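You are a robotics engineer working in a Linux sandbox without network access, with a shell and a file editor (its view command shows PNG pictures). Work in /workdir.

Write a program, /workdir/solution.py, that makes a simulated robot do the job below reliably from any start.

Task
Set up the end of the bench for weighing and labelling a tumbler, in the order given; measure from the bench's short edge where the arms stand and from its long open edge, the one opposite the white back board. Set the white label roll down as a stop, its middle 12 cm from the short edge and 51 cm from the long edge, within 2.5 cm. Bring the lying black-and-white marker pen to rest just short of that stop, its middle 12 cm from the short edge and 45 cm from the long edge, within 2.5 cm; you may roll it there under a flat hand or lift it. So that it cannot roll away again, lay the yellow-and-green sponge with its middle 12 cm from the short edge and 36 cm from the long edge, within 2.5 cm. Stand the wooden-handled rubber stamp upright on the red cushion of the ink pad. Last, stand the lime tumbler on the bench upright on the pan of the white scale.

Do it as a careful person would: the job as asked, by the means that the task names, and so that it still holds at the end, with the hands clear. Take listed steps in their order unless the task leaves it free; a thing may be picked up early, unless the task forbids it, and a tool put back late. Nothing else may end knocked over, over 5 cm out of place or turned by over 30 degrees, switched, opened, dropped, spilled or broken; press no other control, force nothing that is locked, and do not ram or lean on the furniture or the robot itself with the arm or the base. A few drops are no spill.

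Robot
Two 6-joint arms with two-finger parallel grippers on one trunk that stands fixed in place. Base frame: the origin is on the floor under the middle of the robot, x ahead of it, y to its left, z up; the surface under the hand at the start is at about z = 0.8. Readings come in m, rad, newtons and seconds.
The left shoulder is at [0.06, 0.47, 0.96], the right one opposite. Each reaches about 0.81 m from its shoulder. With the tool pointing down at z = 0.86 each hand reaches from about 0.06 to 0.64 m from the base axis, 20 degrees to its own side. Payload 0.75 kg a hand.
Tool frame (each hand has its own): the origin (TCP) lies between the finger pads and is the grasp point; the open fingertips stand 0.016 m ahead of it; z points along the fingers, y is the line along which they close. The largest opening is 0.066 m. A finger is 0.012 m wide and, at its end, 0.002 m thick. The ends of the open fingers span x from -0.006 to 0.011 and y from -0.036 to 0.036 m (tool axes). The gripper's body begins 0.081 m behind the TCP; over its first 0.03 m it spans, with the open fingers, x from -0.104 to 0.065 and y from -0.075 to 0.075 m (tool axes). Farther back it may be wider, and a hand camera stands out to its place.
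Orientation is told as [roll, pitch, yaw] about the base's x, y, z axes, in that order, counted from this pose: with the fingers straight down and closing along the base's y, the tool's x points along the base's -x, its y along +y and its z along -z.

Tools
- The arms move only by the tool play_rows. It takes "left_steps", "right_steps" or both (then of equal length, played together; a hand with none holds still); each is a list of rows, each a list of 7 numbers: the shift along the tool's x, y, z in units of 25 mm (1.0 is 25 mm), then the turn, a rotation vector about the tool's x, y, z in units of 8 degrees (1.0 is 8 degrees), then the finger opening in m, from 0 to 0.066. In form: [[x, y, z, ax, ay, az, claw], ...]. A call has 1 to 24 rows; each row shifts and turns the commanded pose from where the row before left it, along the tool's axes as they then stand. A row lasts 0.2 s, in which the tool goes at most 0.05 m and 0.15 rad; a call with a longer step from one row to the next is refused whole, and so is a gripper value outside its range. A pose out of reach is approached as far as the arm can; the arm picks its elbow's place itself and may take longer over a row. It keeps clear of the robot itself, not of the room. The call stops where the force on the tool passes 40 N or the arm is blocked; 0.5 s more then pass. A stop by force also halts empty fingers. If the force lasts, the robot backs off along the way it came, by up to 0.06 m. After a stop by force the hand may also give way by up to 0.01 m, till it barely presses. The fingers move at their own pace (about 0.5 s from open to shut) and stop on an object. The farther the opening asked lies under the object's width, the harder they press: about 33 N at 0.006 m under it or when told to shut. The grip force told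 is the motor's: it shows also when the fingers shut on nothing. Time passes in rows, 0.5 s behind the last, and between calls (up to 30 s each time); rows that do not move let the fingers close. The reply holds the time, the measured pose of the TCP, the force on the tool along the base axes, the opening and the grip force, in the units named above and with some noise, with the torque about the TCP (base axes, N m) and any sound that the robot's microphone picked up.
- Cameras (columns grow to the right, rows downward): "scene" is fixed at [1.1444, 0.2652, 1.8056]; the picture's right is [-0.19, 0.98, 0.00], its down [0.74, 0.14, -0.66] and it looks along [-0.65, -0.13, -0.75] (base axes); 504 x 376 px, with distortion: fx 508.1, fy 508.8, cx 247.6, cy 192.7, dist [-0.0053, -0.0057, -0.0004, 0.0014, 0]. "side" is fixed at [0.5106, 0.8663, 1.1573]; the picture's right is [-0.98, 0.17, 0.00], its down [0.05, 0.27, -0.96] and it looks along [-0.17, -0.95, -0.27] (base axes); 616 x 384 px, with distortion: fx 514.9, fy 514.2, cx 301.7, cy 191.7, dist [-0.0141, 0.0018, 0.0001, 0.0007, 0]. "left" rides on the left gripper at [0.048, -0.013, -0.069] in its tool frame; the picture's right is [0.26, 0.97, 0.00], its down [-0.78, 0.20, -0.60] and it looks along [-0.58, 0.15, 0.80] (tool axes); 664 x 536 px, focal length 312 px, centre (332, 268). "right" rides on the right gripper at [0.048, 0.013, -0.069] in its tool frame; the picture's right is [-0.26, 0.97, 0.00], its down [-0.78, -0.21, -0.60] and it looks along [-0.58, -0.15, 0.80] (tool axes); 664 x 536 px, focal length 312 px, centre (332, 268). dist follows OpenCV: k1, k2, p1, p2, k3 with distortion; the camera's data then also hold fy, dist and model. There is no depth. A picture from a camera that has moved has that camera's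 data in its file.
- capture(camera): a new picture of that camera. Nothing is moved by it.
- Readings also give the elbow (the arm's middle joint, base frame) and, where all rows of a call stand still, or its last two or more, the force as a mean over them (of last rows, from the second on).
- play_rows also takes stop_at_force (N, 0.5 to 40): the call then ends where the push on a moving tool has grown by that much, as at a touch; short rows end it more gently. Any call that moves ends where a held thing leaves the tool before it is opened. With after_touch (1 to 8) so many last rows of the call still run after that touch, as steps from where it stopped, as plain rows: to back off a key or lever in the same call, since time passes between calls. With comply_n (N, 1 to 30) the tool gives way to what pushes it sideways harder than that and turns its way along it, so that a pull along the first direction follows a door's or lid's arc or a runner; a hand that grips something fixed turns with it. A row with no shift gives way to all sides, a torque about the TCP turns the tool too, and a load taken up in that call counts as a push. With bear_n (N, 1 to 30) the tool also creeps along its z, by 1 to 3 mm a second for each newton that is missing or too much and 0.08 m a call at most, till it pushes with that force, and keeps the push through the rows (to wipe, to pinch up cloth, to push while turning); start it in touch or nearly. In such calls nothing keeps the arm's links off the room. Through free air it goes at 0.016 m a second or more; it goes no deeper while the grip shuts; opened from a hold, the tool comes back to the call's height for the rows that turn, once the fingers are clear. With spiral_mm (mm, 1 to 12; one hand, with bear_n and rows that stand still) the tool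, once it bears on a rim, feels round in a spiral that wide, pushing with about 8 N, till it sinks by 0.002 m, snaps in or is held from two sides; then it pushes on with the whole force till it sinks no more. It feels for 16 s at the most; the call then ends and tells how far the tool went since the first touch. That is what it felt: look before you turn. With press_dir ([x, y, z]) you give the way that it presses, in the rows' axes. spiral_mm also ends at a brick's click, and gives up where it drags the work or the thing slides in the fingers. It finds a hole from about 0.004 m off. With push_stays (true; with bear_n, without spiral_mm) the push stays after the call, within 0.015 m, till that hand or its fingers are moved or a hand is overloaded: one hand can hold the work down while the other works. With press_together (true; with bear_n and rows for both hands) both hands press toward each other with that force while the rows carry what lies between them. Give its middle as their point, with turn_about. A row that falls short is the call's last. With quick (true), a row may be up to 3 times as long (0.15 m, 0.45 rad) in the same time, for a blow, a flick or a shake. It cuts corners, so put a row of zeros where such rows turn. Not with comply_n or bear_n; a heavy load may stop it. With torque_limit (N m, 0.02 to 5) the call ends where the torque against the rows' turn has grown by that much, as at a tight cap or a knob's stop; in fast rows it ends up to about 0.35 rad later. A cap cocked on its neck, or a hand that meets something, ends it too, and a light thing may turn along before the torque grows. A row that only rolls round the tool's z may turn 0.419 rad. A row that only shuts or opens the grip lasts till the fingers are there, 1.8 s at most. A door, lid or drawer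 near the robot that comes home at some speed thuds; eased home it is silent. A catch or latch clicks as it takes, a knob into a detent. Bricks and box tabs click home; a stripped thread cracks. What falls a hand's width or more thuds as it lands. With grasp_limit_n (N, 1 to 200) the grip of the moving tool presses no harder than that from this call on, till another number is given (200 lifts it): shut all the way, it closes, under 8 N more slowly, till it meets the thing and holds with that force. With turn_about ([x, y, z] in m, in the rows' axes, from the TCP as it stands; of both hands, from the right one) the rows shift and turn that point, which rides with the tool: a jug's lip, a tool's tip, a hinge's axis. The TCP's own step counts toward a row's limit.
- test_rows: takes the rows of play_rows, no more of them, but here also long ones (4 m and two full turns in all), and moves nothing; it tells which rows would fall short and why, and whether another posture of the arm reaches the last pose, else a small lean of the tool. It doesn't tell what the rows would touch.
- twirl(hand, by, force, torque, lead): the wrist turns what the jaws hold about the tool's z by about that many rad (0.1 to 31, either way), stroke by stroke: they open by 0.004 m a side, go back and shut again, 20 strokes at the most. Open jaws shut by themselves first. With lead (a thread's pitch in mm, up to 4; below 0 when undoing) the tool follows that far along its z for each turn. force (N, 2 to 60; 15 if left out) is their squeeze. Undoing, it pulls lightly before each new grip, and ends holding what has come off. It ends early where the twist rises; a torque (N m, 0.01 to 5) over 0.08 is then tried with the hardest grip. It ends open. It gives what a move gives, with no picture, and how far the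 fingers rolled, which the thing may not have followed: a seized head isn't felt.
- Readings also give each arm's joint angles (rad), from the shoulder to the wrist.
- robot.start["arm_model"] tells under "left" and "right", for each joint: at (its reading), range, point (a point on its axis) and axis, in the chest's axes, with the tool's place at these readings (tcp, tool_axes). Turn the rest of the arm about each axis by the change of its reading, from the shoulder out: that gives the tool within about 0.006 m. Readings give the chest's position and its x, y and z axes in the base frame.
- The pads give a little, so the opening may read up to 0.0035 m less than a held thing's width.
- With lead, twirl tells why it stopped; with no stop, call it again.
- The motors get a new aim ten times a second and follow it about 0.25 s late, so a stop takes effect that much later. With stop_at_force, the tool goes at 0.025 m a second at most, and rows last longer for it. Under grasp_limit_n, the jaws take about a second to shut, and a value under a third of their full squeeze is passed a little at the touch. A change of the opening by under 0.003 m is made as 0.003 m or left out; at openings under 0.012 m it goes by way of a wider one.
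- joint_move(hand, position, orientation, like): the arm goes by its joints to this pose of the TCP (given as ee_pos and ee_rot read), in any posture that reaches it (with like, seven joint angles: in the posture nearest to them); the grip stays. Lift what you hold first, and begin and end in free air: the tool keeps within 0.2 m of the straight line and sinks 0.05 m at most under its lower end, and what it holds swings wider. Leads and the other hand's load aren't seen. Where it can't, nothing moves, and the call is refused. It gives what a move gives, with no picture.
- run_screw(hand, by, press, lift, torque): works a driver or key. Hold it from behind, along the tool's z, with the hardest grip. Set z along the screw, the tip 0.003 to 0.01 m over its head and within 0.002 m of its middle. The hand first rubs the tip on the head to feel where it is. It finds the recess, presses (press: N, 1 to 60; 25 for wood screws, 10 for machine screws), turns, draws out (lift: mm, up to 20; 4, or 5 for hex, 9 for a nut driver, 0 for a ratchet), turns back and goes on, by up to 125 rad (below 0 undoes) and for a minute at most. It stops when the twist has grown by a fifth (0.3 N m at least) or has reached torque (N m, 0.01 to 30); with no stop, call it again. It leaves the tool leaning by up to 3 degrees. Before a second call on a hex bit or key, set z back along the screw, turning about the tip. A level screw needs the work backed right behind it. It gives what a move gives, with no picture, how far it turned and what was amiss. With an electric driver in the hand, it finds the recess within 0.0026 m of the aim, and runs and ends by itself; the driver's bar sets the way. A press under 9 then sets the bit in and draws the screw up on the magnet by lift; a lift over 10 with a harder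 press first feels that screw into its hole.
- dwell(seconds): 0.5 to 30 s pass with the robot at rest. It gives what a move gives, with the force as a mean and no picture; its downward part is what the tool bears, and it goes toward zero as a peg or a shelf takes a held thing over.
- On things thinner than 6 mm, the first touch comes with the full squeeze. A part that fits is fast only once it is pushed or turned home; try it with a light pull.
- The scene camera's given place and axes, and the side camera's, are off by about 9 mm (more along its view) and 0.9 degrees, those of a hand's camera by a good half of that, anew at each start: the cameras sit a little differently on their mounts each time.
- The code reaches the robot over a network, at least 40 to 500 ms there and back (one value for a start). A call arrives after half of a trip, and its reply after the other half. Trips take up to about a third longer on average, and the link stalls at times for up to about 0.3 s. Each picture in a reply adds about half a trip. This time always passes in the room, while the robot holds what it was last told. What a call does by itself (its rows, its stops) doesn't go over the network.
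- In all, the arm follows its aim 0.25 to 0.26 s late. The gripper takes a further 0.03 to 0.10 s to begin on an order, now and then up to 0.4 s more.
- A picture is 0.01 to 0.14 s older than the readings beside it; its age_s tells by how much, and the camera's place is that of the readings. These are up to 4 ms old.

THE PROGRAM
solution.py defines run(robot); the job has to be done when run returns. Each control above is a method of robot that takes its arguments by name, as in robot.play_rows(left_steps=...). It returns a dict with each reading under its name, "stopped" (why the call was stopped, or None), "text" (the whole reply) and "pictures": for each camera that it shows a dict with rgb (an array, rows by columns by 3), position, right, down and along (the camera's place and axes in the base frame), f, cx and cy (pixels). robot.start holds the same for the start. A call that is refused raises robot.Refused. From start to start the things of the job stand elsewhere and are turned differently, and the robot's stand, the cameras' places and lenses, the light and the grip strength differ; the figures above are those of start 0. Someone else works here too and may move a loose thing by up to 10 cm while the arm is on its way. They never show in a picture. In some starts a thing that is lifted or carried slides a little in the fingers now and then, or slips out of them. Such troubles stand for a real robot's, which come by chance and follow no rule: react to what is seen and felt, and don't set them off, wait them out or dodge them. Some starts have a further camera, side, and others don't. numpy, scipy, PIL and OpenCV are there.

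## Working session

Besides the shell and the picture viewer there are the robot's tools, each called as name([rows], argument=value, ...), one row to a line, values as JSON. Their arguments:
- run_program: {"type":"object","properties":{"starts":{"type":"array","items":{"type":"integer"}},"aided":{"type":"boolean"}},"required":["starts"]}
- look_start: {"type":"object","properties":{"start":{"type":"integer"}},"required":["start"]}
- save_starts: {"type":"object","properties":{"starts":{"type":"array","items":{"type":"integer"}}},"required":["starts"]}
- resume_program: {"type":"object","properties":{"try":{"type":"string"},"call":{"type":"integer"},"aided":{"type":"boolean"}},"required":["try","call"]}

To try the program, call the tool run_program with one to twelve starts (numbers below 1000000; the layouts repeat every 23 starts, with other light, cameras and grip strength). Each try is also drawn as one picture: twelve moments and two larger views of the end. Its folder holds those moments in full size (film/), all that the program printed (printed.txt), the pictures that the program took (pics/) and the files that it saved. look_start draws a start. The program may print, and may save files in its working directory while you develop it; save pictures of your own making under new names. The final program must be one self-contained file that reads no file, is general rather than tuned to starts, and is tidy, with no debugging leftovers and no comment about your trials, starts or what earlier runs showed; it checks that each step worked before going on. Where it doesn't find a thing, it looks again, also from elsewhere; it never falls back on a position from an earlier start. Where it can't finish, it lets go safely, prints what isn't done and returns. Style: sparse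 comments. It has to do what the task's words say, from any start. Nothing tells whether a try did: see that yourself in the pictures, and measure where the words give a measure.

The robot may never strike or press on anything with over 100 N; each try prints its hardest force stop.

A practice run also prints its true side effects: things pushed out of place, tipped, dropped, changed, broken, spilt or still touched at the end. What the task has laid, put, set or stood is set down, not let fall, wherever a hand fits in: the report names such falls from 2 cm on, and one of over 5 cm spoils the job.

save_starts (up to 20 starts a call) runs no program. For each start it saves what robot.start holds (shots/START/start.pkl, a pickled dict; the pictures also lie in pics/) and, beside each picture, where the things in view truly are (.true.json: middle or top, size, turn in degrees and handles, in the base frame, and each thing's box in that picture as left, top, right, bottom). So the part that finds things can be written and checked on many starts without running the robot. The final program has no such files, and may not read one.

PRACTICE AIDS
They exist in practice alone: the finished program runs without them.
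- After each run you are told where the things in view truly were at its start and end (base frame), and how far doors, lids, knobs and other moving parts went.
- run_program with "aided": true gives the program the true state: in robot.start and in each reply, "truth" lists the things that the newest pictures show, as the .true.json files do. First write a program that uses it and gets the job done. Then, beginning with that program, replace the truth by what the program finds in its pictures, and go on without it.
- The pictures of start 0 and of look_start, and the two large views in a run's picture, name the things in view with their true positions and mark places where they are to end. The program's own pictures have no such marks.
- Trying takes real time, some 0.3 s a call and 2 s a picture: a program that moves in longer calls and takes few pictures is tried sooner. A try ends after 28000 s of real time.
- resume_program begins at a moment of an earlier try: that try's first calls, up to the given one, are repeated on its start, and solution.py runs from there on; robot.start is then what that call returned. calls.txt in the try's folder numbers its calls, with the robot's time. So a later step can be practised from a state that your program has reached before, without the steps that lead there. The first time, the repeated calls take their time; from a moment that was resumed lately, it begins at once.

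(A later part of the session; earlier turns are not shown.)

```bash
cd /workdir; mkdir -p dev; cat > dev/ld.py <<'E'
import pickle, json, glob, os, numpy as np
def start(i): return pickle.load(open(f'/workdir/shots/{i}/start.pkl','rb'))
def truth(i):
    out={}
    for f in sorted(glob.glob(f'/workdir/shots/{i}/pics/*.true.json')):
        for t in json.load(open(f))['things']:
            n=t['name']
            if n=='ink pad' and 'top' in t: n='cushion'
            if n=='tumbler lid':
                n='lid%d'%(t['centre'][0]>0.7)
            out.setdefault(n,t)
    return out
E
python3 -c "
import sys; sys.path.insert(0,'dev')
from ld import *
names=set()
for i in range(40):
    t=truth(i); s=start(i); names|=set(t)
    def f(n):
        if n not in t: return '-'
        a=t[n]; c=a.get('centre',a.get('top'))
        y=a.get('yaw')
        if y is None:
            k=np.array(a['corners']); d=k[0]-k[3]; y=np.degrees(np.arctan2(d[1],d[0]))
        return '%s(%.3f %.3f %.3f %4d)'%(n[:6],*c,y)
    print(i,*[f(n) for n in ['label roll','marker pen','sponge','rubber stamp','cushion','lime travel tumbler','kitchen scale pan']], list(s['pictures']))
print(names)
for i in range(40):
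    t=truth(i); s=start(i)
    print(i,[t[n].get('size') for n in ['label roll','marker pen','rubber stamp','cushion','lime travel tumbler','kitchen scale pan']], s['left_ee_pos'],s['right_ee_pos'],s['chest position'], s['pictures']['scene']['position'],s['pictures']['scene']['rgb'].shape, s['pictures']['left']['f'])
"
```

```text
0 label (0.360 0.040 0.822   33) marker(0.350 0.250 0.809    0) sponge(0.441 0.328 0.816    0) rubber(0.452 0.058 0.839  -94) cushio(0.529 -0.040 0.814  -87) lime t(0.429 0.138 0.897  -86) kitche(0.605 0.172 0.818  180) ['scene', 'right', 'left', 'side']
1 label (0.476 -0.355 0.822   88) marker(0.525 -0.061 0.809    0) sponge(0.559 0.098 0.816    0) rubber(0.482 -0.276 0.839 -176) cushio(0.687 -0.324 0.814  156) lime t(0.504 -0.199 0.897   42) kitche(0.695 -0.148 0.818 -180) ['scene', 'right', 'left', 'side']
2 label (0.305 -0.409 0.822   64) marker(0.301 -0.127 0.809    0) sponge(0.457 0.060 0.816    0) rubber(0.507 -0.362 0.839   84) cushio(0.597 -0.386 0.814  -79) lime t(0.520 -0.164 0.897 -175) kitche(0.677 -0.148 0.818 -180) ['scene', 'right', 'left', 'side']
3 label (0.395 -0.317 0.822   14) marker(0.431 0.001 0.809    0) sponge(0.427 0.164 0.816    0) rubber(0.472 -0.252 0.839  116) cushio(0.655 -0.299 0.814  -57) lime t(0.491 -0.109 0.897   90) kitche(0.652 -0.048 0.818 -180) ['scene', 'right', 'left', 'side']
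4 label (0.394 -0.419 0.822  180) marker(0.422 -0.076 0.809    0) sponge(0.448 0.137 0.816    0) rubber(0.507 -0.392 0.839  149) cushio(0.631 -0.359 0.814 -138) lime t(0.470 -0.145 0.897  -70) kitche(0.658 -0.148 0.818 -180) ['scene', 'right', 'left', 'side']
5 label (0.445 -0.326 0.822   51) marker(0.406 -0.102 0.809    0) sponge(0.584 0.115 0.816    0) rubber(0.489 -0.213 0.839 -132) cushio(0.616 -0.422 0.814  -15) lime t(0.539 -0.120 0.897  -90) kitche(0.664 -0.148 0.818  180) ['scene', 'right', 'left', 'side']
6 label (0.278 -0.173 0.822    0) marker(0.378 0.050 0.809    0) sponge(0.346 0.211 0.816    0) rubber(0.478 -0.329 0.839 -163) cushio(0.662 -0.231 0.814 -171) lime t(0.469 -0.095 0.897  115) kitche(0.634 -0.048 0.818  180) ['scene', 'right', 'left', 'side']
7 label (0.263 -0.369 0.822   61) marker(0.375 -0.078 0.809    0) sponge(0.509 0.056 0.816    0) rubber(0.512 -0.325 0.839  -23) cushio(0.714 -0.337 0.814  116) lime t(0.502 -0.220 0.897    0) kitche(0.661 -0.148 0.818 -180) ['scene', 'right', 'left', 'side']
8 label (0.336 -0.253 0.822  108) marker(0.459 0.025 0.809    0) sponge(0.456 0.177 0.816    0) rubber(0.476 -0.262 0.839    0) cushio(0.563 -0.310 0.814  -88) lime t(0.468 -0.080 0.897   26) kitche(0.630 -0.048 0.818  180) ['scene', 'right', 'left', 'side']
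9 label (0.352 -0.347 0.822  118) marker(0.320 -0.026 0.809    0) sponge(0.352 0.114 0.816    0) rubber(0.380 -0.238 0.839 -171) cushio(0.597 -0.298 0.814  -46) lime t(0.492 -0.043 0.897   81) kitche(0.633 -0.048 0.818  180) ['scene', 'right', 'left', 'side']
10 label (0.376 -0.411 0.822  -46) marker(0.412 -0.061 0.809    0) sponge(0.574 0.062 0.816    0) rubber(0.462 -0.336 0.839   75) cushio(0.606 -0.327 0.814 -151) lime t(0.507 -0.173 0.897  -92) kitche(0.652 -0.148 0.818 -180) ['scene', 'right', 'left', 'side']
11 label (0.409 -0.224 0.822   80) marker(0.428 0.021 0.809    0) sponge(0.531 0.263 0.816    0) rubber(0.474 -0.129 0.839   83) cushio(0.681 -0.268 0.814   99) lime t(0.492 -0.042 0.897  -38) kitche(0.647 -0.048 0.818  180) ['scene', 'right', 'left', 'side']
12 label (0.452 -0.300 0.822 -169) marker(0.413 0.084 0.809    0) sponge(0.500 0.274 0.816    0) rubber(0.525 -0.101 0.839  176) cushio(0.564 -0.308 0.814  -63) lime t(0.517 0.025 0.897    5) kitche(0.659 -0.048 0.818  180) ['scene', 'right', 'left', 'side']
13 label (0.424 -0.326 0.822   44) marker(0.308 0.000 0.809    0) sponge(0.572 0.212 0.816    0) rubber(0.481 -0.228 0.839  -99) cushio(0.669 -0.302 0.814  -22) lime t(0.476 -0.115 0.897  154) kitche(0.661 -0.048 0.818 -180) ['scene', 'right', 'left', 'side']
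14 label (0.396 -0.110 0.822   42) marker(0.411 -0.037 0.809    0) sponge(0.445 0.208 0.816    0) rubber(0.448 -0.256 0.839   82) cushio(0.622 -0.213 0.814 -162) lime t(0.498 -0.096 0.897  167) kitche(0.646 -0.048 0.818  180) ['scene', 'right', 'left', 'side']
15 label (0.297 -0.159 0.822 -171) marker(0.350 0.241 0.809    0) sponge(0.361 0.344 0.816    0) rubber(0.440 0.049 0.839   -4) cushio(0.633 -0.063 0.814  -21) lime t(0.348 0.151 0.897 -122) kitche(0.605 0.163 0.818  180) ['scene', 'right', 'left', 'side']
16 label (0.418 -0.200 0.822 -135) marker(0.365 0.101 0.809    0) sponge(0.434 0.207 0.816    0) rubber(0.441 -0.284 0.839 -174) cushio(0.605 -0.260 0.814 -173) lime t(0.493 -0.058 0.897  -79) kitche(0.628 -0.048 0.818 -180) ['scene', 'right', 'left', 'side']
17 label (0.386 -0.399 0.822  -23) marker(0.391 -0.110 0.809    0) sponge(0.509 0.079 0.816    0) rubber(0.482 -0.326 0.839   -1) cushio(0.744 -0.402 0.814   24) lime t(0.549 -0.177 0.897  -69) kitche(0.686 -0.148 0.818 -180) ['scene', 'right', 'left', 'side']
18 label (0.466 -0.399 0.822  115) marker(0.497 0.021 0.809    0) sponge(0.497 0.153 0.816    0) rubber(0.488 -0.298 0.839 -179) cushio(0.650 -0.288 0.814  -78) lime t(0.513 -0.126 0.897 -147) kitche(0.676 -0.098 0.818  180) ['scene', 'right', 'left', 'side']
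19 label (0.347 -0.288 0.822  -71) marker(0.488 0.051 0.809    0) sponge(0.488 0.179 0.816    0) rubber(0.516 -0.211 0.839  -89) cushio(0.631 -0.332 0.814  106) lime t(0.523 -0.087 0.897    0) kitche(0.655 -0.098 0.818  180) ['scene', 'right', 'left', 'side']
20 label (0.286 -0.360 0.822  137) marker(0.371 -0.085 0.809    0) sponge(0.446 0.043 0.816    0) rubber(0.521 -0.407 0.839  -78) cushio(0.661 -0.352 0.814 -103) lime t(0.470 -0.187 0.897  129) kitche(0.694 -0.148 0.818 -180) ['scene', 'right', 'left', 'side']
21 label (0.304 -0.381 0.822  -26) marker(0.495 0.021 0.809    0) sponge(0.614 0.097 0.816    0) rubber(0.493 -0.287 0.839  -63) cushio(0.653 -0.368 0.814  -75) lime t(0.545 -0.098 0.897   79) kitche(0.679 -0.098 0.818  180) ['scene', 'right', 'left', 'side']
22 label (0.347 -0.281 0.822  158) marker(0.366 -0.020 0.809    0) sponge(0.407 0.105 0.816    0) rubber(0.447 -0.285 0.839   62) cushio(0.621 -0.303 0.814 -102) lime t(0.521 0.022 0.897   -5) kitche(0.655 -0.082 0.818  180) ['scene', 'right', 'left', 'side']
23 label (0.360 0.040 0.822   33) marker(0.350 0.250 0.809    0) sponge(0.441 0.328 0.816    0) rubber(0.452 0.058 0.839  -94) cushio(0.529 -0.040 0.814  -87) lime t(0.429 0.138 0.897  -86) kitche(0.605 0.172 0.818  180) ['scene', 'right', 'left', 'side']
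24 label (0.476 -0.355 0.822   88) marker(0.525 -0.061 0.809    0) sponge(0.559 0.098 0.816    0) rubber(0.482 -0.276 0.839 -176) cushio(0.687 -0.324 0.814  156) lime t(0.504 -0.199 0.897   42) kitche(0.695 -0.148 0.818 -180) ['scene', 'right', 'left', 'side']
25 label (0.305 -0.409 0.822   64) marker(0.301 -0.127 0.809    0) sponge(0.457 0.060 0.816    0) rubber(0.507 -0.362 0.839   84) cushio(0.597 -0.386 0.814  -79) lime t(0.520 -0.164 0.897 -175) kitche(0.677 -0.148 0.818  180) ['scene', 'right', 'left', 'side']
26 label (0.395 -0.317 0.822   14) marker(0.431 0.001 0.809    0) sponge(0.427 0.164 0.816    0) rubber(0.472 -0.252 0.839  116) cushio(0.655 -0.299 0.814  -57) lime t(0.491 -0.109 0.897   90) kitche(0.652 -0.048 0.818  180) ['scene', 'right', 'left', 'side']
27 label (0.394 -0.419 0.822  180) marker(0.422 -0.076 0.809    0) sponge(0.448 0.137 0.816    0) rubber(0.507 -0.392 0.839  149) cushio(0.630 -0.359 0.814 -138) lime t(0.470 -0.145 0.897  -70) kitche(0.658 -0.148 0.818  180) ['scene', 'right', 'left', 'side']
28 label (0.445 -0.326 0.822   51) marker(0.406 -0.102 0.809    0) sponge(0.584 0.115 0.816    0) rubber(0.489 -0.213 0.839 -132) cushio(0.617 -0.422 0.814  -15) lime t(0.539 -0.120 0.897  -90) kitche(0.664 -0.148 0.818 -180) ['scene', 'right', 'left', 'side']
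29 label (0.278 -0.173 0.822    0) marker(0.378 0.050 0.809    0) sponge(0.346 0.211 0.816    0) rubber(0.478 -0.329 0.839 -163) cushio(0.662 -0.231 0.814 -171) lime t(0.469 -0.095 0.897  115) kitche(0.634 -0.048 0.818  180) ['scene', 'right', 'left', 'side']
30 label (0.263 -0.369 0.822   61) marker(0.375 -0.078 0.809    0) sponge(0.509 0.056 0.816    0) rubber(0.512 -0.325 0.839  -24) cushio(0.713 -0.337 0.814  116) lime t(0.502 -0.220 0.897    0) kitche(0.661 -0.148 0.818  180) ['scene', 'right', 'left', 'side']
31 label (0.336 -0.253 0.822  108) marker(0.459 0.025 0.809    0) sponge(0.456 0.177 0.816    0) rubber(0.476 -0.262 0.839    0) cushio(0.563 -0.310 0.814  -88) lime t(0.468 -0.080 0.897   26) kitche(0.630 -0.048 0.818  180) ['scene', 'right', 'left', 'side']
32 label (0.352 -0.347 0.822  118) marker(0.320 -0.026 0.809    0) sponge(0.352 0.114 0.816    0) rubber(0.380 -0.238 0.839 -171) cushio(0.597 -0.298 0.814  -46) lime t(0.492 -0.043 0.897   81) kitche(0.633 -0.048 0.818  180) ['scene', 'right', 'left', 'side']
33 label (0.376 -0.411 0.822  -46) marker(0.412 -0.061 0.809    0) sponge(0.574 0.062 0.816    0) rubber(0.462 -0.336 0.839   75) cushio(0.606 -0.328 0.814 -151) lime t(0.507 -0.173 0.897  -92) kitche(0.652 -0.148 0.818  180) ['scene', 'right', 'left', 'side']
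34 label (0.409 -0.224 0.822   80) marker(0.428 0.021 0.809    0) sponge(0.531 0.263 0.816    0) rubber(0.474 -0.129 0.839   83) cushio(0.681 -0.268 0.814   99) lime t(0.492 -0.042 0.897  -38) kitche(0.647 -0.048 0.818  180) ['scene', 'right', 'left', 'side']
35 label (0.452 -0.300 0.822 -169) marker(0.413 0.084 0.809    0) sponge(0.500 0.274 0.816    0) rubber(0.525 -0.101 0.839  176) cushio(0.564 -0.308 0.814  -63) lime t(0.517 0.025 0.897    5) kitche(0.659 -0.048 0.818  180) ['scene', 'right', 'left', 'side']
36 label (0.424 -0.326 0.822   44) marker(0.308 0.000 0.809    0) sponge(0.572 0.212 0.816    0) rubber(0.481 -0.228 0.839  -99) cushio(0.669 -0.302 0.814  -22) lime t(0.476 -0.115 0.897  154) kitche(0.661 -0.048 0.818 -180) ['scene', 'right', 'left', 'side']
37 label (0.396 -0.110 0.822   42) marker(0.411 -0.037 0.809    0) sponge(0.445 0.208 0.816    0) rubber(0.448 -0.256 0.839   82) cushio(0.622 -0.213 0.814 -162) lime t(0.498 -0.096 0.897  167) kitche(0.646 -0.048 0.818 -180) ['scene', 'right', 'left', 'side']
38 label (0.297 -0.159 0.822 -171) marker(0.350 0.241 0.809    0) sponge(0.361 0.344 0.816    0) rubber(0.440 0.049 0.839   -4) cushio(0.633 -0.063 0.814  -21) lime t(0.348 0.151 0.897 -122) kitche(0.605 0.163 0.818 -180) ['scene', 'right', 'left', 'side']
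39 label (0.418 -0.200 0.822 -135) marker(0.365 0.101 0.809    0) sponge(0.434 0.207 0.816    0) rubber(0.441 -0.284 0.839 -174) cushio(0.605 -0.260 0.814 -173) lime t(0.493 -0.058 0.897  -79) kitche(0.628 -0.048 0.818  180) ['scene', 'right', 'left', 'side']
{'kitchen scale pan', 'travel tumbler', 'kitchen scale', 'sponge', 'rubber stamp', 'lid0', 'label roll', 'bench top', 'cushion', 'lid1', 'kitchen scale tare button', 'marker pen', 'lime travel tumbler', 'ink pad'}
0 [[0.058, 0.058, 0.044], [0.135, 0.02, 0.018], [0.062, 0.032, 0.078], [0.096, 0.058], [0.056, 0.056, 0.194], [0.146, 0.14]] [0.2904, 0.2034, 1.1127] [0.3475, -0.0671, 1.02] [0.0, 0.0002, 0.9601] [1.1444 0.2652 1.8056] (376, 504, 3) 312.4
1 [[0.058, 0.058, 0.044], [0.135, 0.02, 0.018], [0.062, 0.032, 0.078], [0.096, 0.058], [0.056, 0.056, 0.194], [0.146, 0.14]] [0.3546, 0.0112, 1.022] [0.3316, -0.3301, 1.1188] [0.0001, 0.0001, 0.9601] [ 0.9378 -0.6418  1.4553] (376, 504, 3) 312.4
2 [[0.058, 0.058, 0.044], [0.135, 0.02, 0.018], [0.062, 0.032, 0.078], [0.096, 0.058], [0.056, 0.056, 0.194], [0.146, 0.14]] [0.2899, 0.0046, 1.0192] [0.3629, -0.3923, 1.067] [-0.0001, 0.0001, 0.9601] [0.5433 0.3786 1.644 ] (376, 504, 3) 312.4
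3 [[0.058, 0.058, 0.044], [0.135, 0.02, 0.018], [0.062, 0.032, 0.078], [0.096, 0.058], [0.056, 0.056, 0.194], [0.146, 0.14]] [0.347, 0.0698, 1.0195] [0.3866, -0.2802, 1.0493] [0.0, 0.0001, 0.9602] [1.0743 0.3223 1.4318] (376, 504, 3) 312.4
4 [[0.058, 0.058, 0.044], [0.135, 0.02, 0.018], [0.062, 0.032, 0.078], [0.096, 0.058], [0.056, 0.056, 0.194], [0.146, 0.14]] [0.2898, -0.0111, 1.0194] [0.3669, -0.3328, 1.0823] [-0.0002, -0.0, 0.96] [0.7962 0.2467 1.6916] (376, 504, 3) 312.4
5 [[0.058, 0.058, 0.044], [0.135, 0.02, 0.018], [0.062, 0.032, 0.078], [0.096, 0.058], [0.056, 0.056, 0.194], [0.146, 0.14]] [0.29, 0.0182, 1.0638] [0.4015, -0.4431, 1.122] [0.0, 0.0002, 0.9599] [0.9847 0.0555 1.649 ] (376, 504, 3) 312.4
6 [[0.058, 0.058, 0.044], [0.135, 0.02, 0.018], [0.062, 0.032, 0.078], [0.096, 0.058], [0.056, 0.056, 0.194], [0.146, 0.14]] [0.2805, 0.0736, 1.049] [0.3483, -0.2316, 1.0423] [-0.0001, -0.0002, 0.9599] [0.7382 0.3338 1.6653] (376, 504, 3) 312.4
7 [[0.058, 0.058, 0.044], [0.135, 0.02, 0.018], [0.062, 0.032, 0.078], [0.096, 0.058], [0.056, 0.056, 0.194], [0.146, 0.14]] [0.3538, 0.0273, 1.0187] [0.3183, -0.3869, 1.059] [-0.0001, -0.0001, 0.96] [1.0579 0.2138 1.5284] (376, 504, 3) 312.4
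8 [[0.058, 0.058, 0.044], [0.135, 0.02, 0.018], [0.062, 0.032, 0.078], [0.096, 0.058], [0.056, 0.056, 0.194], [0.146, 0.14]] [0.2892, 0.0267, 1.065] [0.3407, -0.2839, 1.0812] [0.0, 0.0001, 0.96] [0.937  0.5879 1.8135] (376, 504, 3) 312.4
9 [[0.058, 0.058, 0.044], [0.135, 0.02, 0.018], [0.062, 0.032, 0.078], [0.096, 0.058], [0.056, 0.056, 0.194], [0.146, 0.14]] [0.3544, 0.0149, 1.0222] [0.2963, -0.194, 1.1384] [0.0, 0.0001, 0.9599] [0.6496 0.4174 1.6062] (376, 504, 3) 312.4
10 [[0.058, 0.058, 0.044], [0.135, 0.02, 0.018], [0.062, 0.032, 0.078], [0.096, 0.058], [0.056, 0.056, 0.194], [0.146, 0.14]] [0.3959, 0.4702, 1.0368] [0.3193, -0.3617, 1.137] [0.0001, 0.0001, 0.9601] [1.0599 0.4244 1.5204] (376, 504, 3) 312.4
11 [[0.058, 0.058, 0.044], [0.135, 0.02, 0.018], [0.062, 0.032, 0.078], [0.096, 0.058], [0.056, 0.056, 0.194], [0.146, 0.14]] [0.3494, 0.0574, 1.0193] [0.3623, -0.2092, 1.0567] [0.0001, -0.0002, 0.9599] [0.9805 0.3679 1.5789] (376, 504, 3) 312.4
12 [[0.058, 0.058, 0.044], [0.135, 0.02, 0.018], [0.062, 0.032, 0.078], [0.096, 0.058], [0.056, 0.056, 0.194], [0.146, 0.14]] [0.2825, 0.0678, 1.074] [0.302, -0.1853, 1.1132] [0.0001, 0.0001, 0.96] [1.0482 0.6956 1.7304] (376, 504, 3) 312.4
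13 [[0.058, 0.058, 0.044], [0.135, 0.02, 0.018], [0.062, 0.032, 0.078], [0.096, 0.058], [0.056, 0.056, 0.194], [0.146, 0.14]] [0.2883, 0.0373, 1.0604] [0.3893, -0.2646, 1.0696] [0.0, -0.0, 0.96] [0.8403 0.5979 1.4517] (376, 504, 3) 312.4
14 [[0.058, 0.058, 0.044], [0.135, 0.02, 0.018], [0.062, 0.032, 0.078], [0.096, 0.058], [0.056, 0.056, 0.194], [0.146, 0.14]] [0.2845, 0.0578, 1.0763] [0.3387, -0.2455, 1.0824] [0.0001, 0.0001, 0.9599] [0.916  0.3923 1.4986] (376, 504, 3) 312.4
15 [[0.058, 0.058, 0.044], [0.135, 0.02, 0.018], [0.062, 0.032, 0.078], [0.096, 0.058], [0.056, 0.056, 0.194], [0.146, 0.14]] [0.3989, 0.2845, 1.0626] [0.2837, -0.0585, 1.0887] [-0.0, -0.0001, 0.96] [0.8798 0.6402 1.3795] (376, 504, 3) 312.4
16 [[0.058, 0.058, 0.044], [0.135, 0.02, 0.018], [0.062, 0.032, 0.078], [0.096, 0.058], [0.056, 0.056, 0.194], [0.146, 0.14]] [0.3471, 0.0705, 1.0191] [0.315, -0.1616, 1.0963] [0.0, -0.0001, 0.96] [ 0.9828 -0.4358  1.4443] (376, 504, 3) 312.4
17 [[0.058, 0.058, 0.044], [0.135, 0.02, 0.018], [0.062, 0.032, 0.078], [0.096, 0.058], [0.056, 0.056, 0.194], [0.146, 0.14]] [0.3537, 0.0203, 1.0185] [0.3109, -0.3524, 1.1291] [0.0002, -0.0, 0.96] [ 1.0294 -0.0283  1.7125] (376, 504, 3) 312.4
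18 [[0.058, 0.058, 0.044], [0.135, 0.02, 0.018], [0.062, 0.032, 0.078], [0.096, 0.058], [0.056, 0.056, 0.194], [0.146, 0.14]] [0.3532, 0.0271, 1.0185] [0.3118, -0.28, 1.1402] [-0.0001, 0.0001, 0.9601] [1.062  0.669  1.6989] (376, 504, 3) 312.4
19 [[0.058, 0.058, 0.044], [0.135, 0.02, 0.018], [0.062, 0.032, 0.078], [0.096, 0.058], [0.056, 0.056, 0.194], [0.146, 0.14]] [0.3393, 0.1019, 1.0199] [0.3071, -0.1759, 1.0793] [0.0001, 0.0001, 0.9601] [0.8585 0.4552 1.4995] (376, 504, 3) 312.4
20 [[0.058, 0.058, 0.044], [0.135, 0.02, 0.018], [0.062, 0.032, 0.078], [0.096, 0.058], [0.056, 0.056, 0.194], [0.146, 0.14]] [0.29, -0.0047, 1.0194] [0.3201, -0.3345, 1.1077] [0.0001, 0.0001, 0.9601] [0.8098 0.4015 1.5175] (376, 504, 3) 312.4
21 [[0.058, 0.058, 0.044], [0.135, 0.02, 0.018], [0.062, 0.032, 0.078], [0.096, 0.058], [0.056, 0.056, 0.194], [0.146, 0.14]] [0.3515, 0.0458, 1.0191] [0.2789, -0.2181, 1.1283] [0.0001, -0.0001, 0.96] [ 0.905  -0.3559  1.6811] (376, 504, 3) 312.4
22 [[0.058, 0.058, 0.044], [0.135, 0.02, 0.018], [0.062, 0.032, 0.078], [0.096, 0.058], [0.056, 0.056, 0.194], [0.146, 0.14]] [0.2817, 0.0703, 1.0712] [0.4445, -0.3988, 1.0649] [0.0001, 0.0, 0.9602] [0.7363 0.2754 1.6396] (376, 504, 3) 312.4
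23 [[0.058, 0.058, 0.044], [0.135, 0.02, 0.018], [0.062, 0.032, 0.078], [0.096, 0.058], [0.056, 0.056, 0.194], [0.146, 0.14]] [0.3458, 0.2354, 1.0778] [0.3503, -0.0531, 1.0193] [-0.0001, -0.0, 0.96] [ 0.9989 -0.1433  1.3789] (376, 504, 3) 312.4
24 [[0.058, 0.058, 0.044], [0.135, 0.02, 0.018], [0.062, 0.032, 0.078], [0.096, 0.058], [0.056, 0.056, 0.194], [0.146, 0.14]] [0.3531, 0.0301, 1.0192] [0.3703, -0.367, 1.1287] [-0.0001, 0.0002, 0.9599] [ 0.9129 -0.3543  1.6709] (376, 504, 3) 312.4
25 [[0.058, 0.058, 0.044], [0.135, 0.02, 0.018], [0.062, 0.032, 0.078], [0.096, 0.058], [0.056, 0.056, 0.194], [0.146, 0.14]] [0.2899, -0.0009, 1.0187] [0.2804, -0.3111, 1.1344] [0.0001, -0.0, 0.96] [ 1.0448 -0.4927  1.4295] (376, 504, 3) 312.4
26 [[0.058, 0.058, 0.044], [0.135, 0.02, 0.018], [0.062, 0.032, 0.078], [0.096, 0.058], [0.056, 0.056, 0.194], [0.146, 0.14]] [0.2872, 0.0409, 1.0451] [0.3672, -0.3079, 1.0453] [0.0001, 0.0, 0.96] [0.8319 0.4273 1.5826] (376, 504, 3) 312.4
27 [[0.058, 0.058, 0.044], [0.135, 0.02, 0.018], [0.062, 0.032, 0.078], [0.096, 0.058], [0.056, 0.056, 0.194], [0.146, 0.14]] [0.2903, 0.0022, 1.0195] [0.4109, -0.3699, 1.0951] [-0.0, 0.0, 0.9602] [0.9609 0.6968 1.7344] (376, 504, 3) 312.4
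28 [[0.058, 0.058, 0.044], [0.135, 0.02, 0.018], [0.062, 0.032, 0.078], [0.096, 0.058], [0.056, 0.056, 0.194], [0.146, 0.14]] [0.2879, 0.0384, 1.0647] [0.3347, -0.317, 1.148] [0.0001, 0.0, 0.9598] [0.1239 0.8547 1.6203] (376, 504, 3) 312.4
29 [[0.058, 0.058, 0.044], [0.135, 0.02, 0.018], [0.062, 0.032, 0.078], [0.096, 0.058], [0.056, 0.056, 0.194], [0.146, 0.14]] [0.3376, 0.1068, 1.02] [0.3027, -0.1841, 1.1029] [-0.0001, -0.0001, 0.9602] [0.6547 0.4456 1.6262] (376, 504, 3) 312.4
30 [[0.058, 0.058, 0.044], [0.135, 0.02, 0.018], [0.062, 0.032, 0.078], [0.096, 0.058], [0.056, 0.056, 0.194], [0.146, 0.14]] [0.29, -0.0109, 1.0189] [0.3125, -0.2781, 1.134] [0.0002, -0.0001, 0.9601] [1.0926 0.2577 1.4495] (376, 504, 3) 312.4
31 [[0.058, 0.058, 0.044], [0.135, 0.02, 0.018], [0.062, 0.032, 0.078], [0.096, 0.058], [0.056, 0.056, 0.194], [0.146, 0.14]] [0.3492, 0.0609, 1.0196] [0.3594, -0.2146, 1.0558] [0.0, -0.0001, 0.9601] [ 1.0128 -0.3573  1.9532] (376, 504, 3) 312.4
32 [[0.058, 0.058, 0.044], [0.135, 0.02, 0.018], [0.062, 0.032, 0.078], [0.096, 0.058], [0.056, 0.056, 0.194], [0.146, 0.14]] [0.3521, 0.0384, 1.0196] [0.3351, -0.2503, 1.1138] [0.0002, 0.0002, 0.9601] [0.8601 0.7275 1.714 ] (376, 504, 3) 312.4
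33 [[0.058, 0.058, 0.044], [0.135, 0.02, 0.018], [0.062, 0.032, 0.078], [0.096, 0.058], [0.056, 0.056, 0.194], [0.146, 0.14]] [0.354, 0.0106, 1.0146] [0.3192, -0.2705, 1.0953] [-0.0, 0.0002, 0.9599] [0.9669 0.122  1.5257] (376, 504, 3) 312.4
34 [[0.058, 0.058, 0.044], [0.135, 0.02, 0.018], [0.062, 0.032, 0.078], [0.096, 0.058], [0.056, 0.056, 0.194], [0.146, 0.14]] [0.2781, 0.0817, 1.0897] [0.3389, -0.245, 1.0619] [-0.0, -0.0, 0.96] [0.2639 0.9974 1.6791] (376, 504, 3) 312.4
35 [[0.058, 0.058, 0.044], [0.135, 0.02, 0.018], [0.062, 0.032, 0.078], [0.096, 0.058], [0.056, 0.056, 0.194], [0.146, 0.14]] [0.2853, 0.0548, 1.0764] [0.3011, -0.1864, 1.1194] [0.0, -0.0001, 0.9599] [0.2606 0.5793 1.5475] (376, 504, 3) 312.4
36 [[0.058, 0.058, 0.044], [0.135, 0.02, 0.018], [0.062, 0.032, 0.078], [0.096, 0.058], [0.056, 0.056, 0.194], [0.146, 0.14]] [0.3416, 0.0952, 1.0203] [0.2898, -0.203, 1.1418] [0.0001, -0.0002, 0.96] [0.977  0.4135 1.518 ] (376, 504, 3) 312.4
37 [[0.058, 0.058, 0.044], [0.135, 0.02, 0.018], [0.062, 0.032, 0.078], [0.096, 0.058], [0.056, 0.056, 0.194], [0.146, 0.14]] [0.3495, 0.0586, 1.0189] [0.2837, -0.2123, 1.1417] [-0.0001, 0.0, 0.9599] [1.212  0.6113 1.5773] (376, 504, 3) 312.4
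38 [[0.058, 0.058, 0.044], [0.135, 0.02, 0.018], [0.062, 0.032, 0.078], [0.096, 0.058], [0.056, 0.056, 0.194], [0.146, 0.14]] [0.3404, 0.2436, 1.0934] [0.2882, -0.0322, 1.0798] [-0.0001, 0.0001, 0.9601] [ 0.9884 -0.4222  1.8705] (376, 504, 3) 312.4
39 [[0.058, 0.058, 0.044], [0.135, 0.02, 0.018], [0.062, 0.032, 0.078], [0.096, 0.058], [0.056, 0.056, 0.194], [0.146, 0.14]] [0.2837, 0.0617, 1.081] [0.3752, -0.1848, 1.0209] [-0.0001, 0.0001, 0.9599] [0.2683 0.8924 1.7281] (376, 504, 3) 312.4
```

```bash
cd /workdir; python3 -c "
import sys; sys.path.insert(0,'dev')
from ld import *
import cv2
for k,rng in enumerate([range(0,12),range(12,24)]):
    ims=[]
    for i in rng:
        im=start(i)['pictures']['scene']['rgb'][:,:,::-1].copy()
        im=cv2.resize(im,(504,376))
        cv2.putText(im,str(i),(5,20),0,0.7,(0,0,255),2)
        ims.append(im)
    cv2.imwrite(f'dev/scene{k}.png',np.vstack([np.hstack(ims[j:j+4]) for j in range(0,12,4)]))
"
```

```text
(no output)
```

View /workdir/dev/scene0.png

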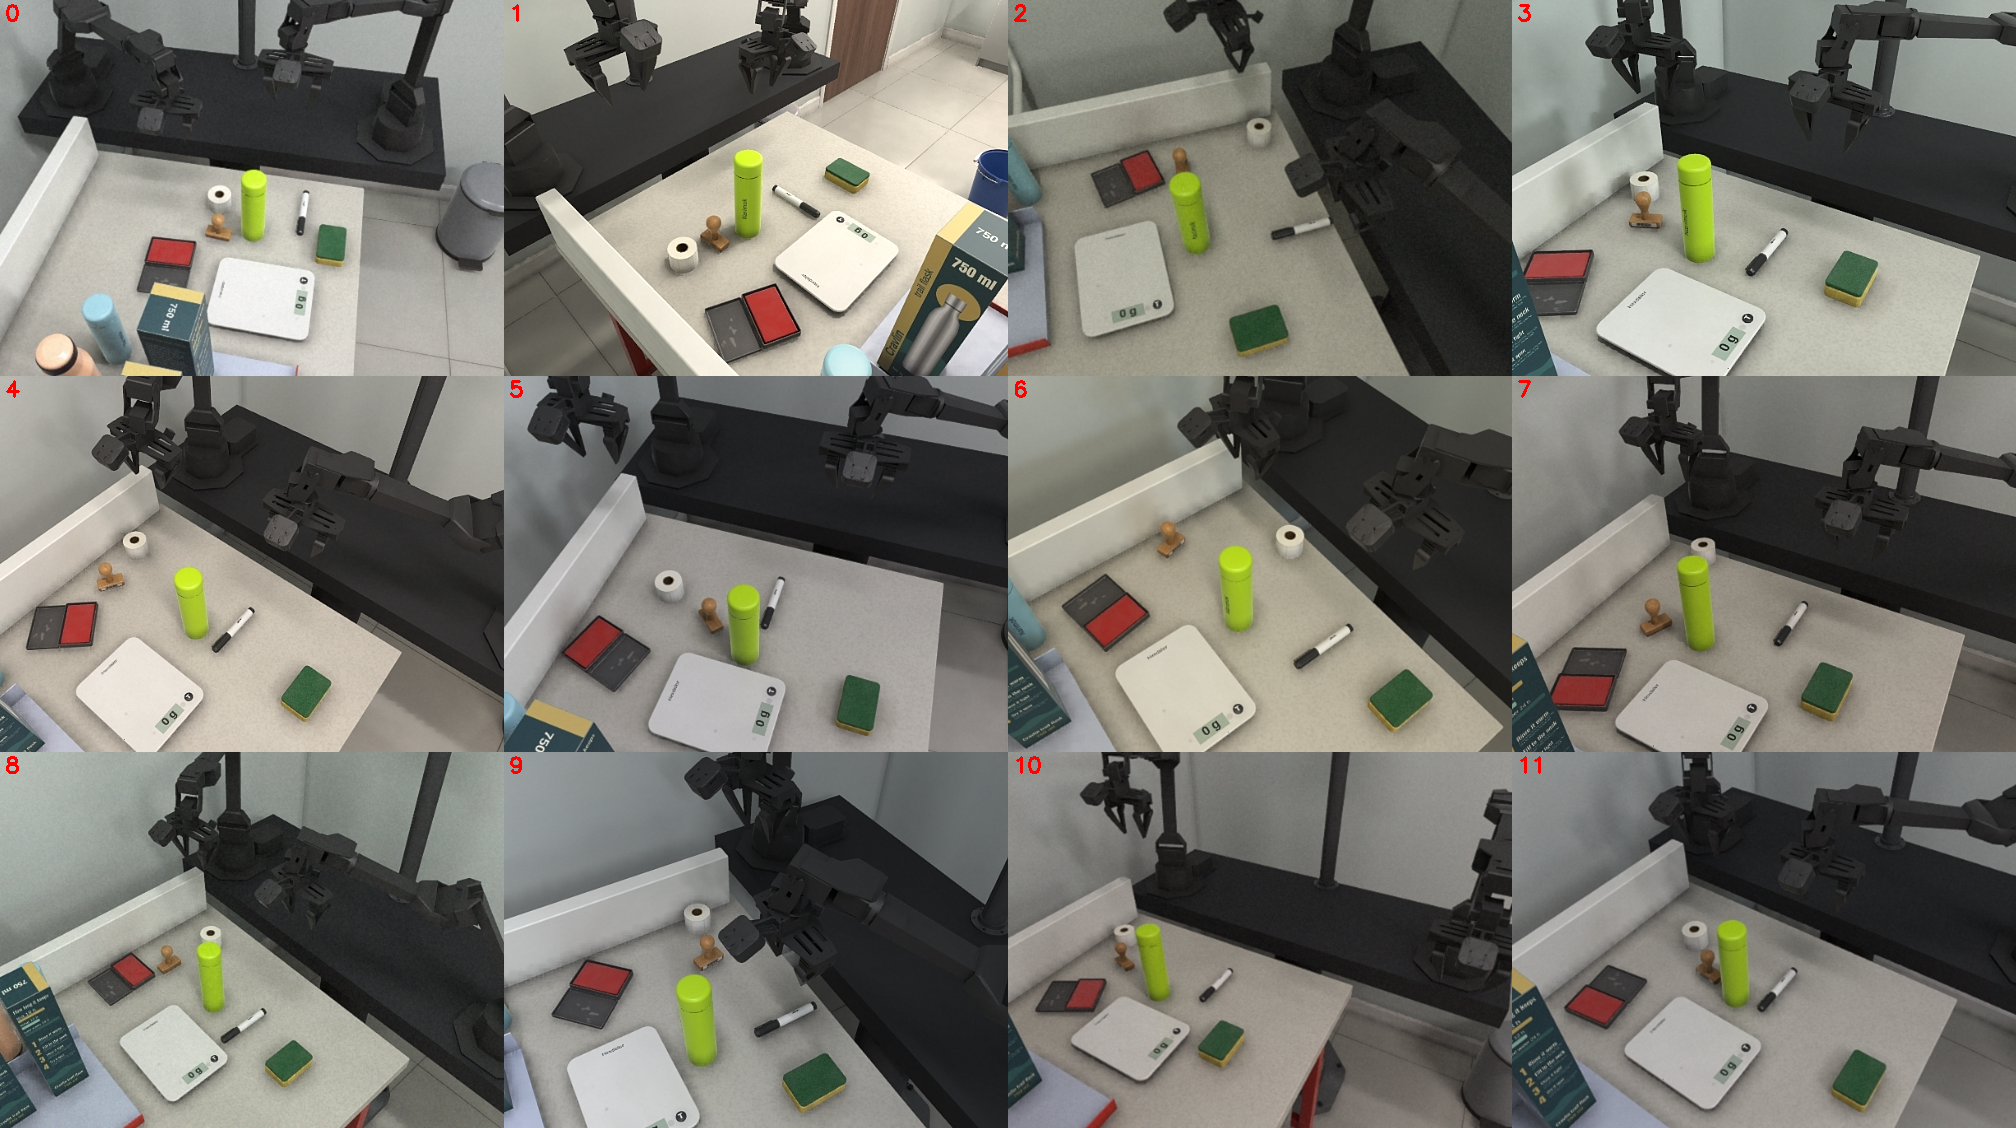

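View /workdir/dev/scene1.png

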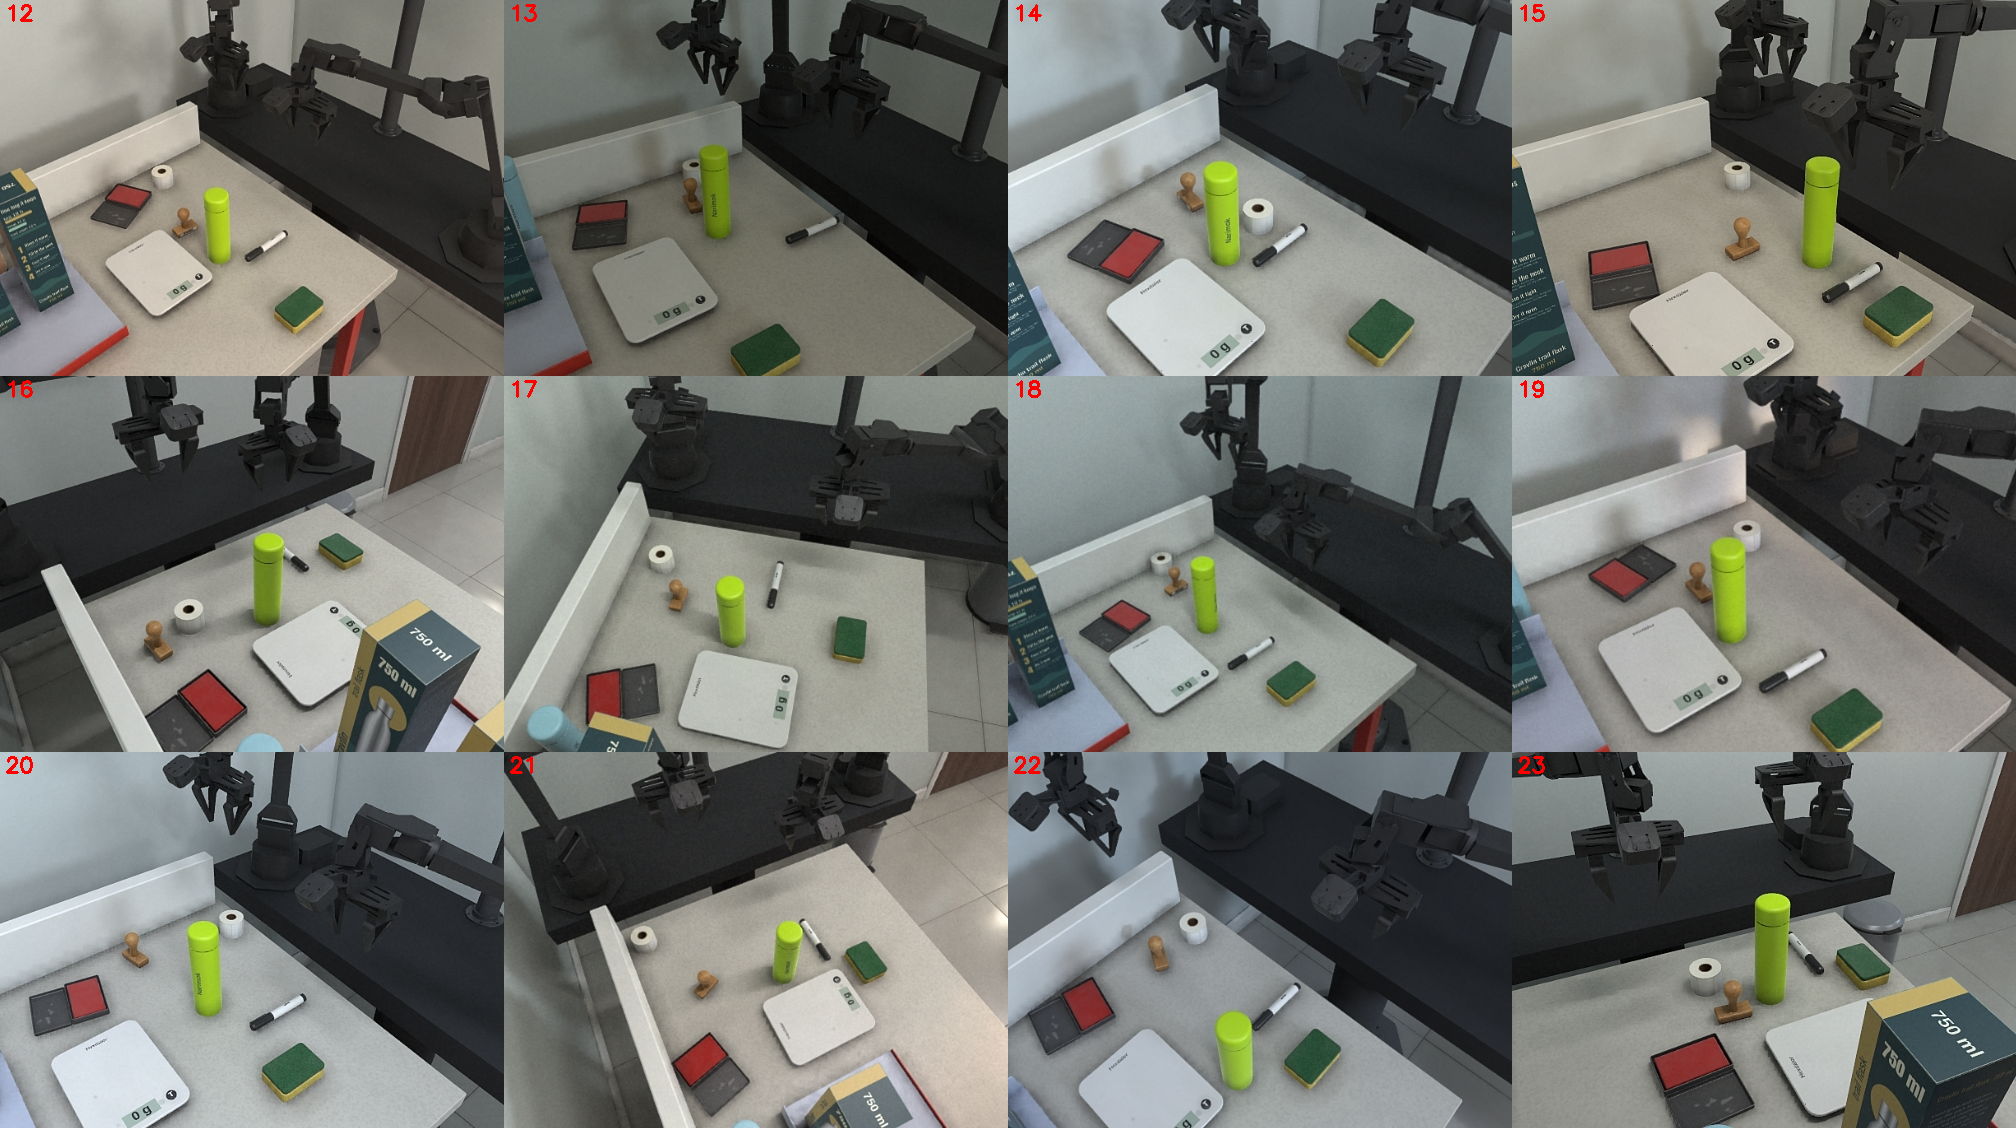

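```bash
cd /workdir; python3 -c "
import sys; sys.path.insert(0,'dev')
from ld import *
for i in range(23):
    t=truth(i)
    print(i,t.get('bench top'), t.get('travel tumbler'), t.get('lid1',{}).get('centre'), t['kitchen scale']['centre'], t['ink pad']['centre'])
for i in range(40):
    p=start(i)['pictures']['side']; print(i,p['position'],p['along'],p['f'],p['rgb'].shape, start(i)['pictures']['scene']['f'])
import cv2
for cam in ['left','right','side']:
    ims=[]
    for i in range(1,13):
        im=start(i)['pictures'][cam]['rgb'][:,:,::-1].copy()
        im=cv2.resize(im,(498,402) if cam!='side' else (498,310),interpolation=cv2.INTER_AREA)
        cv2.putText(im,str(i),(5,20),0,0.7,(0,0,255),2)
        ims.append(im)
    cv2.imwrite(f'dev/{cam}0.png',np.vstack([np.hstack(ims[j:j+4]) for j in range(0,12,4)]))
"
```

```text
0 None None [0.78, -0.08, 0.985] [0.605, 0.19, 0.809] [0.565, -0.038, 0.808]Traceback (most recent call last):
  File "<string>", line 6, in <module>
    print(i,t.get('bench top'), t.get('travel tumbler'), t.get('lid1',{}).get('centre'), t['kitchen scale']['centre'], t['ink pad']['centre'])
                                                                                                                       ~^^^^^^^^^^^
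KeyError: 'ink pad'
```

look_start(start=17)

```text
clock: 0.0
left_ee_pos: [0.3537, 0.0203, 1.0185]
left_ee_rot: [0.014, 0.009, -0.001]
left_contact_force: [-0.4, 0.7, 0.2]
left_torque: [0.0, -0.01, 0.0]
left_opening: 0.066
left_gripper_force: 0.0
left_joint angles: [0.993, 0.78, 0.0, 0.497, 0.0, 1.881, 0.99]
left_elbow: [0.199, 0.2581, 1.1311]
right_ee_pos: [0.3109, -0.3524, 1.1291]
right_ee_rot: [-0.004, 0.007, 0.0]
right_contact_force: [-0.5, -0.5, -1.0]
right_torque: [0.04, -0.02, 0.0]
right_opening: 0.066
right_gripper_force: 0.1
right_joint angles: [0.438, -0.243, 0.0, 1.6, 0.0, 1.792, 0.436]
right_elbow: [0.0471, -0.476, 1.266]
chest position: [0.0002, -0.0, 0.96]
chest axes: [[1.0, 0.0, 0.0], [0.0, 1.0, 0.0], [0.0, 0.0, 1.0]]
pictures: runs/003_start17/pics/000_scene.png, runs/003_start17/pics/000_right.png, runs/003_start17/pics/000_left.png, runs/003_start17/pics/000_side.png
```

```bash
cd /workdir; python3 -c "
import sys; sys.path.insert(0,'dev')
from ld import *
for i in range(40):
    t=truth(i)
    print(i,t.get('bench top'), t.get('travel tumbler'), t.get('lid1',{}).get('centre'), t['kitchen scale']['centre'], t.get('ink pad',{}).get('centre'))
for i in range(40):
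    p=start(i)['pictures']['side']; print(i,p['position'],p['along'],p['f'],p['rgb'].shape, start(i)['pictures']['scene']['f'])
import cv2
for cam in ['left','right','side']:
    ims=[]
    for i in range(1,13):
        im=start(i)['pictures'][cam]['rgb'][:,:,::-1].copy()
        im=cv2.resize(im,(498,402) if cam!='side' else (498,310),interpolation=cv2.INTER_AREA)
        cv2.putText(im,str(i),(5,20),0,0.7,(0,0,255),2)
        ims.append(im)
    cv2.imwrite(f'dev/{cam}0.png',np.vstack([np.hstack(ims[j:j+4]) for j in range(0,12,4)]))
"
```

```text
0 None None [0.78, -0.08, 0.985] [0.605, 0.19, 0.809] [0.565, -0.038, 0.808]
1 None None None [0.695, -0.13, 0.809] NoneTraceback (most recent call last):
  File "<string>", line 6, in <module>
    print(i,t.get('bench top'), t.get('travel tumbler'), t.get('lid1',{}).get('centre'), t['kitchen scale']['centre'], t.get('ink pad',{}).get('centre'))
                                                                                         ~^^^^^^^^^^^^^^^^^
KeyError: 'kitchen scale'
```

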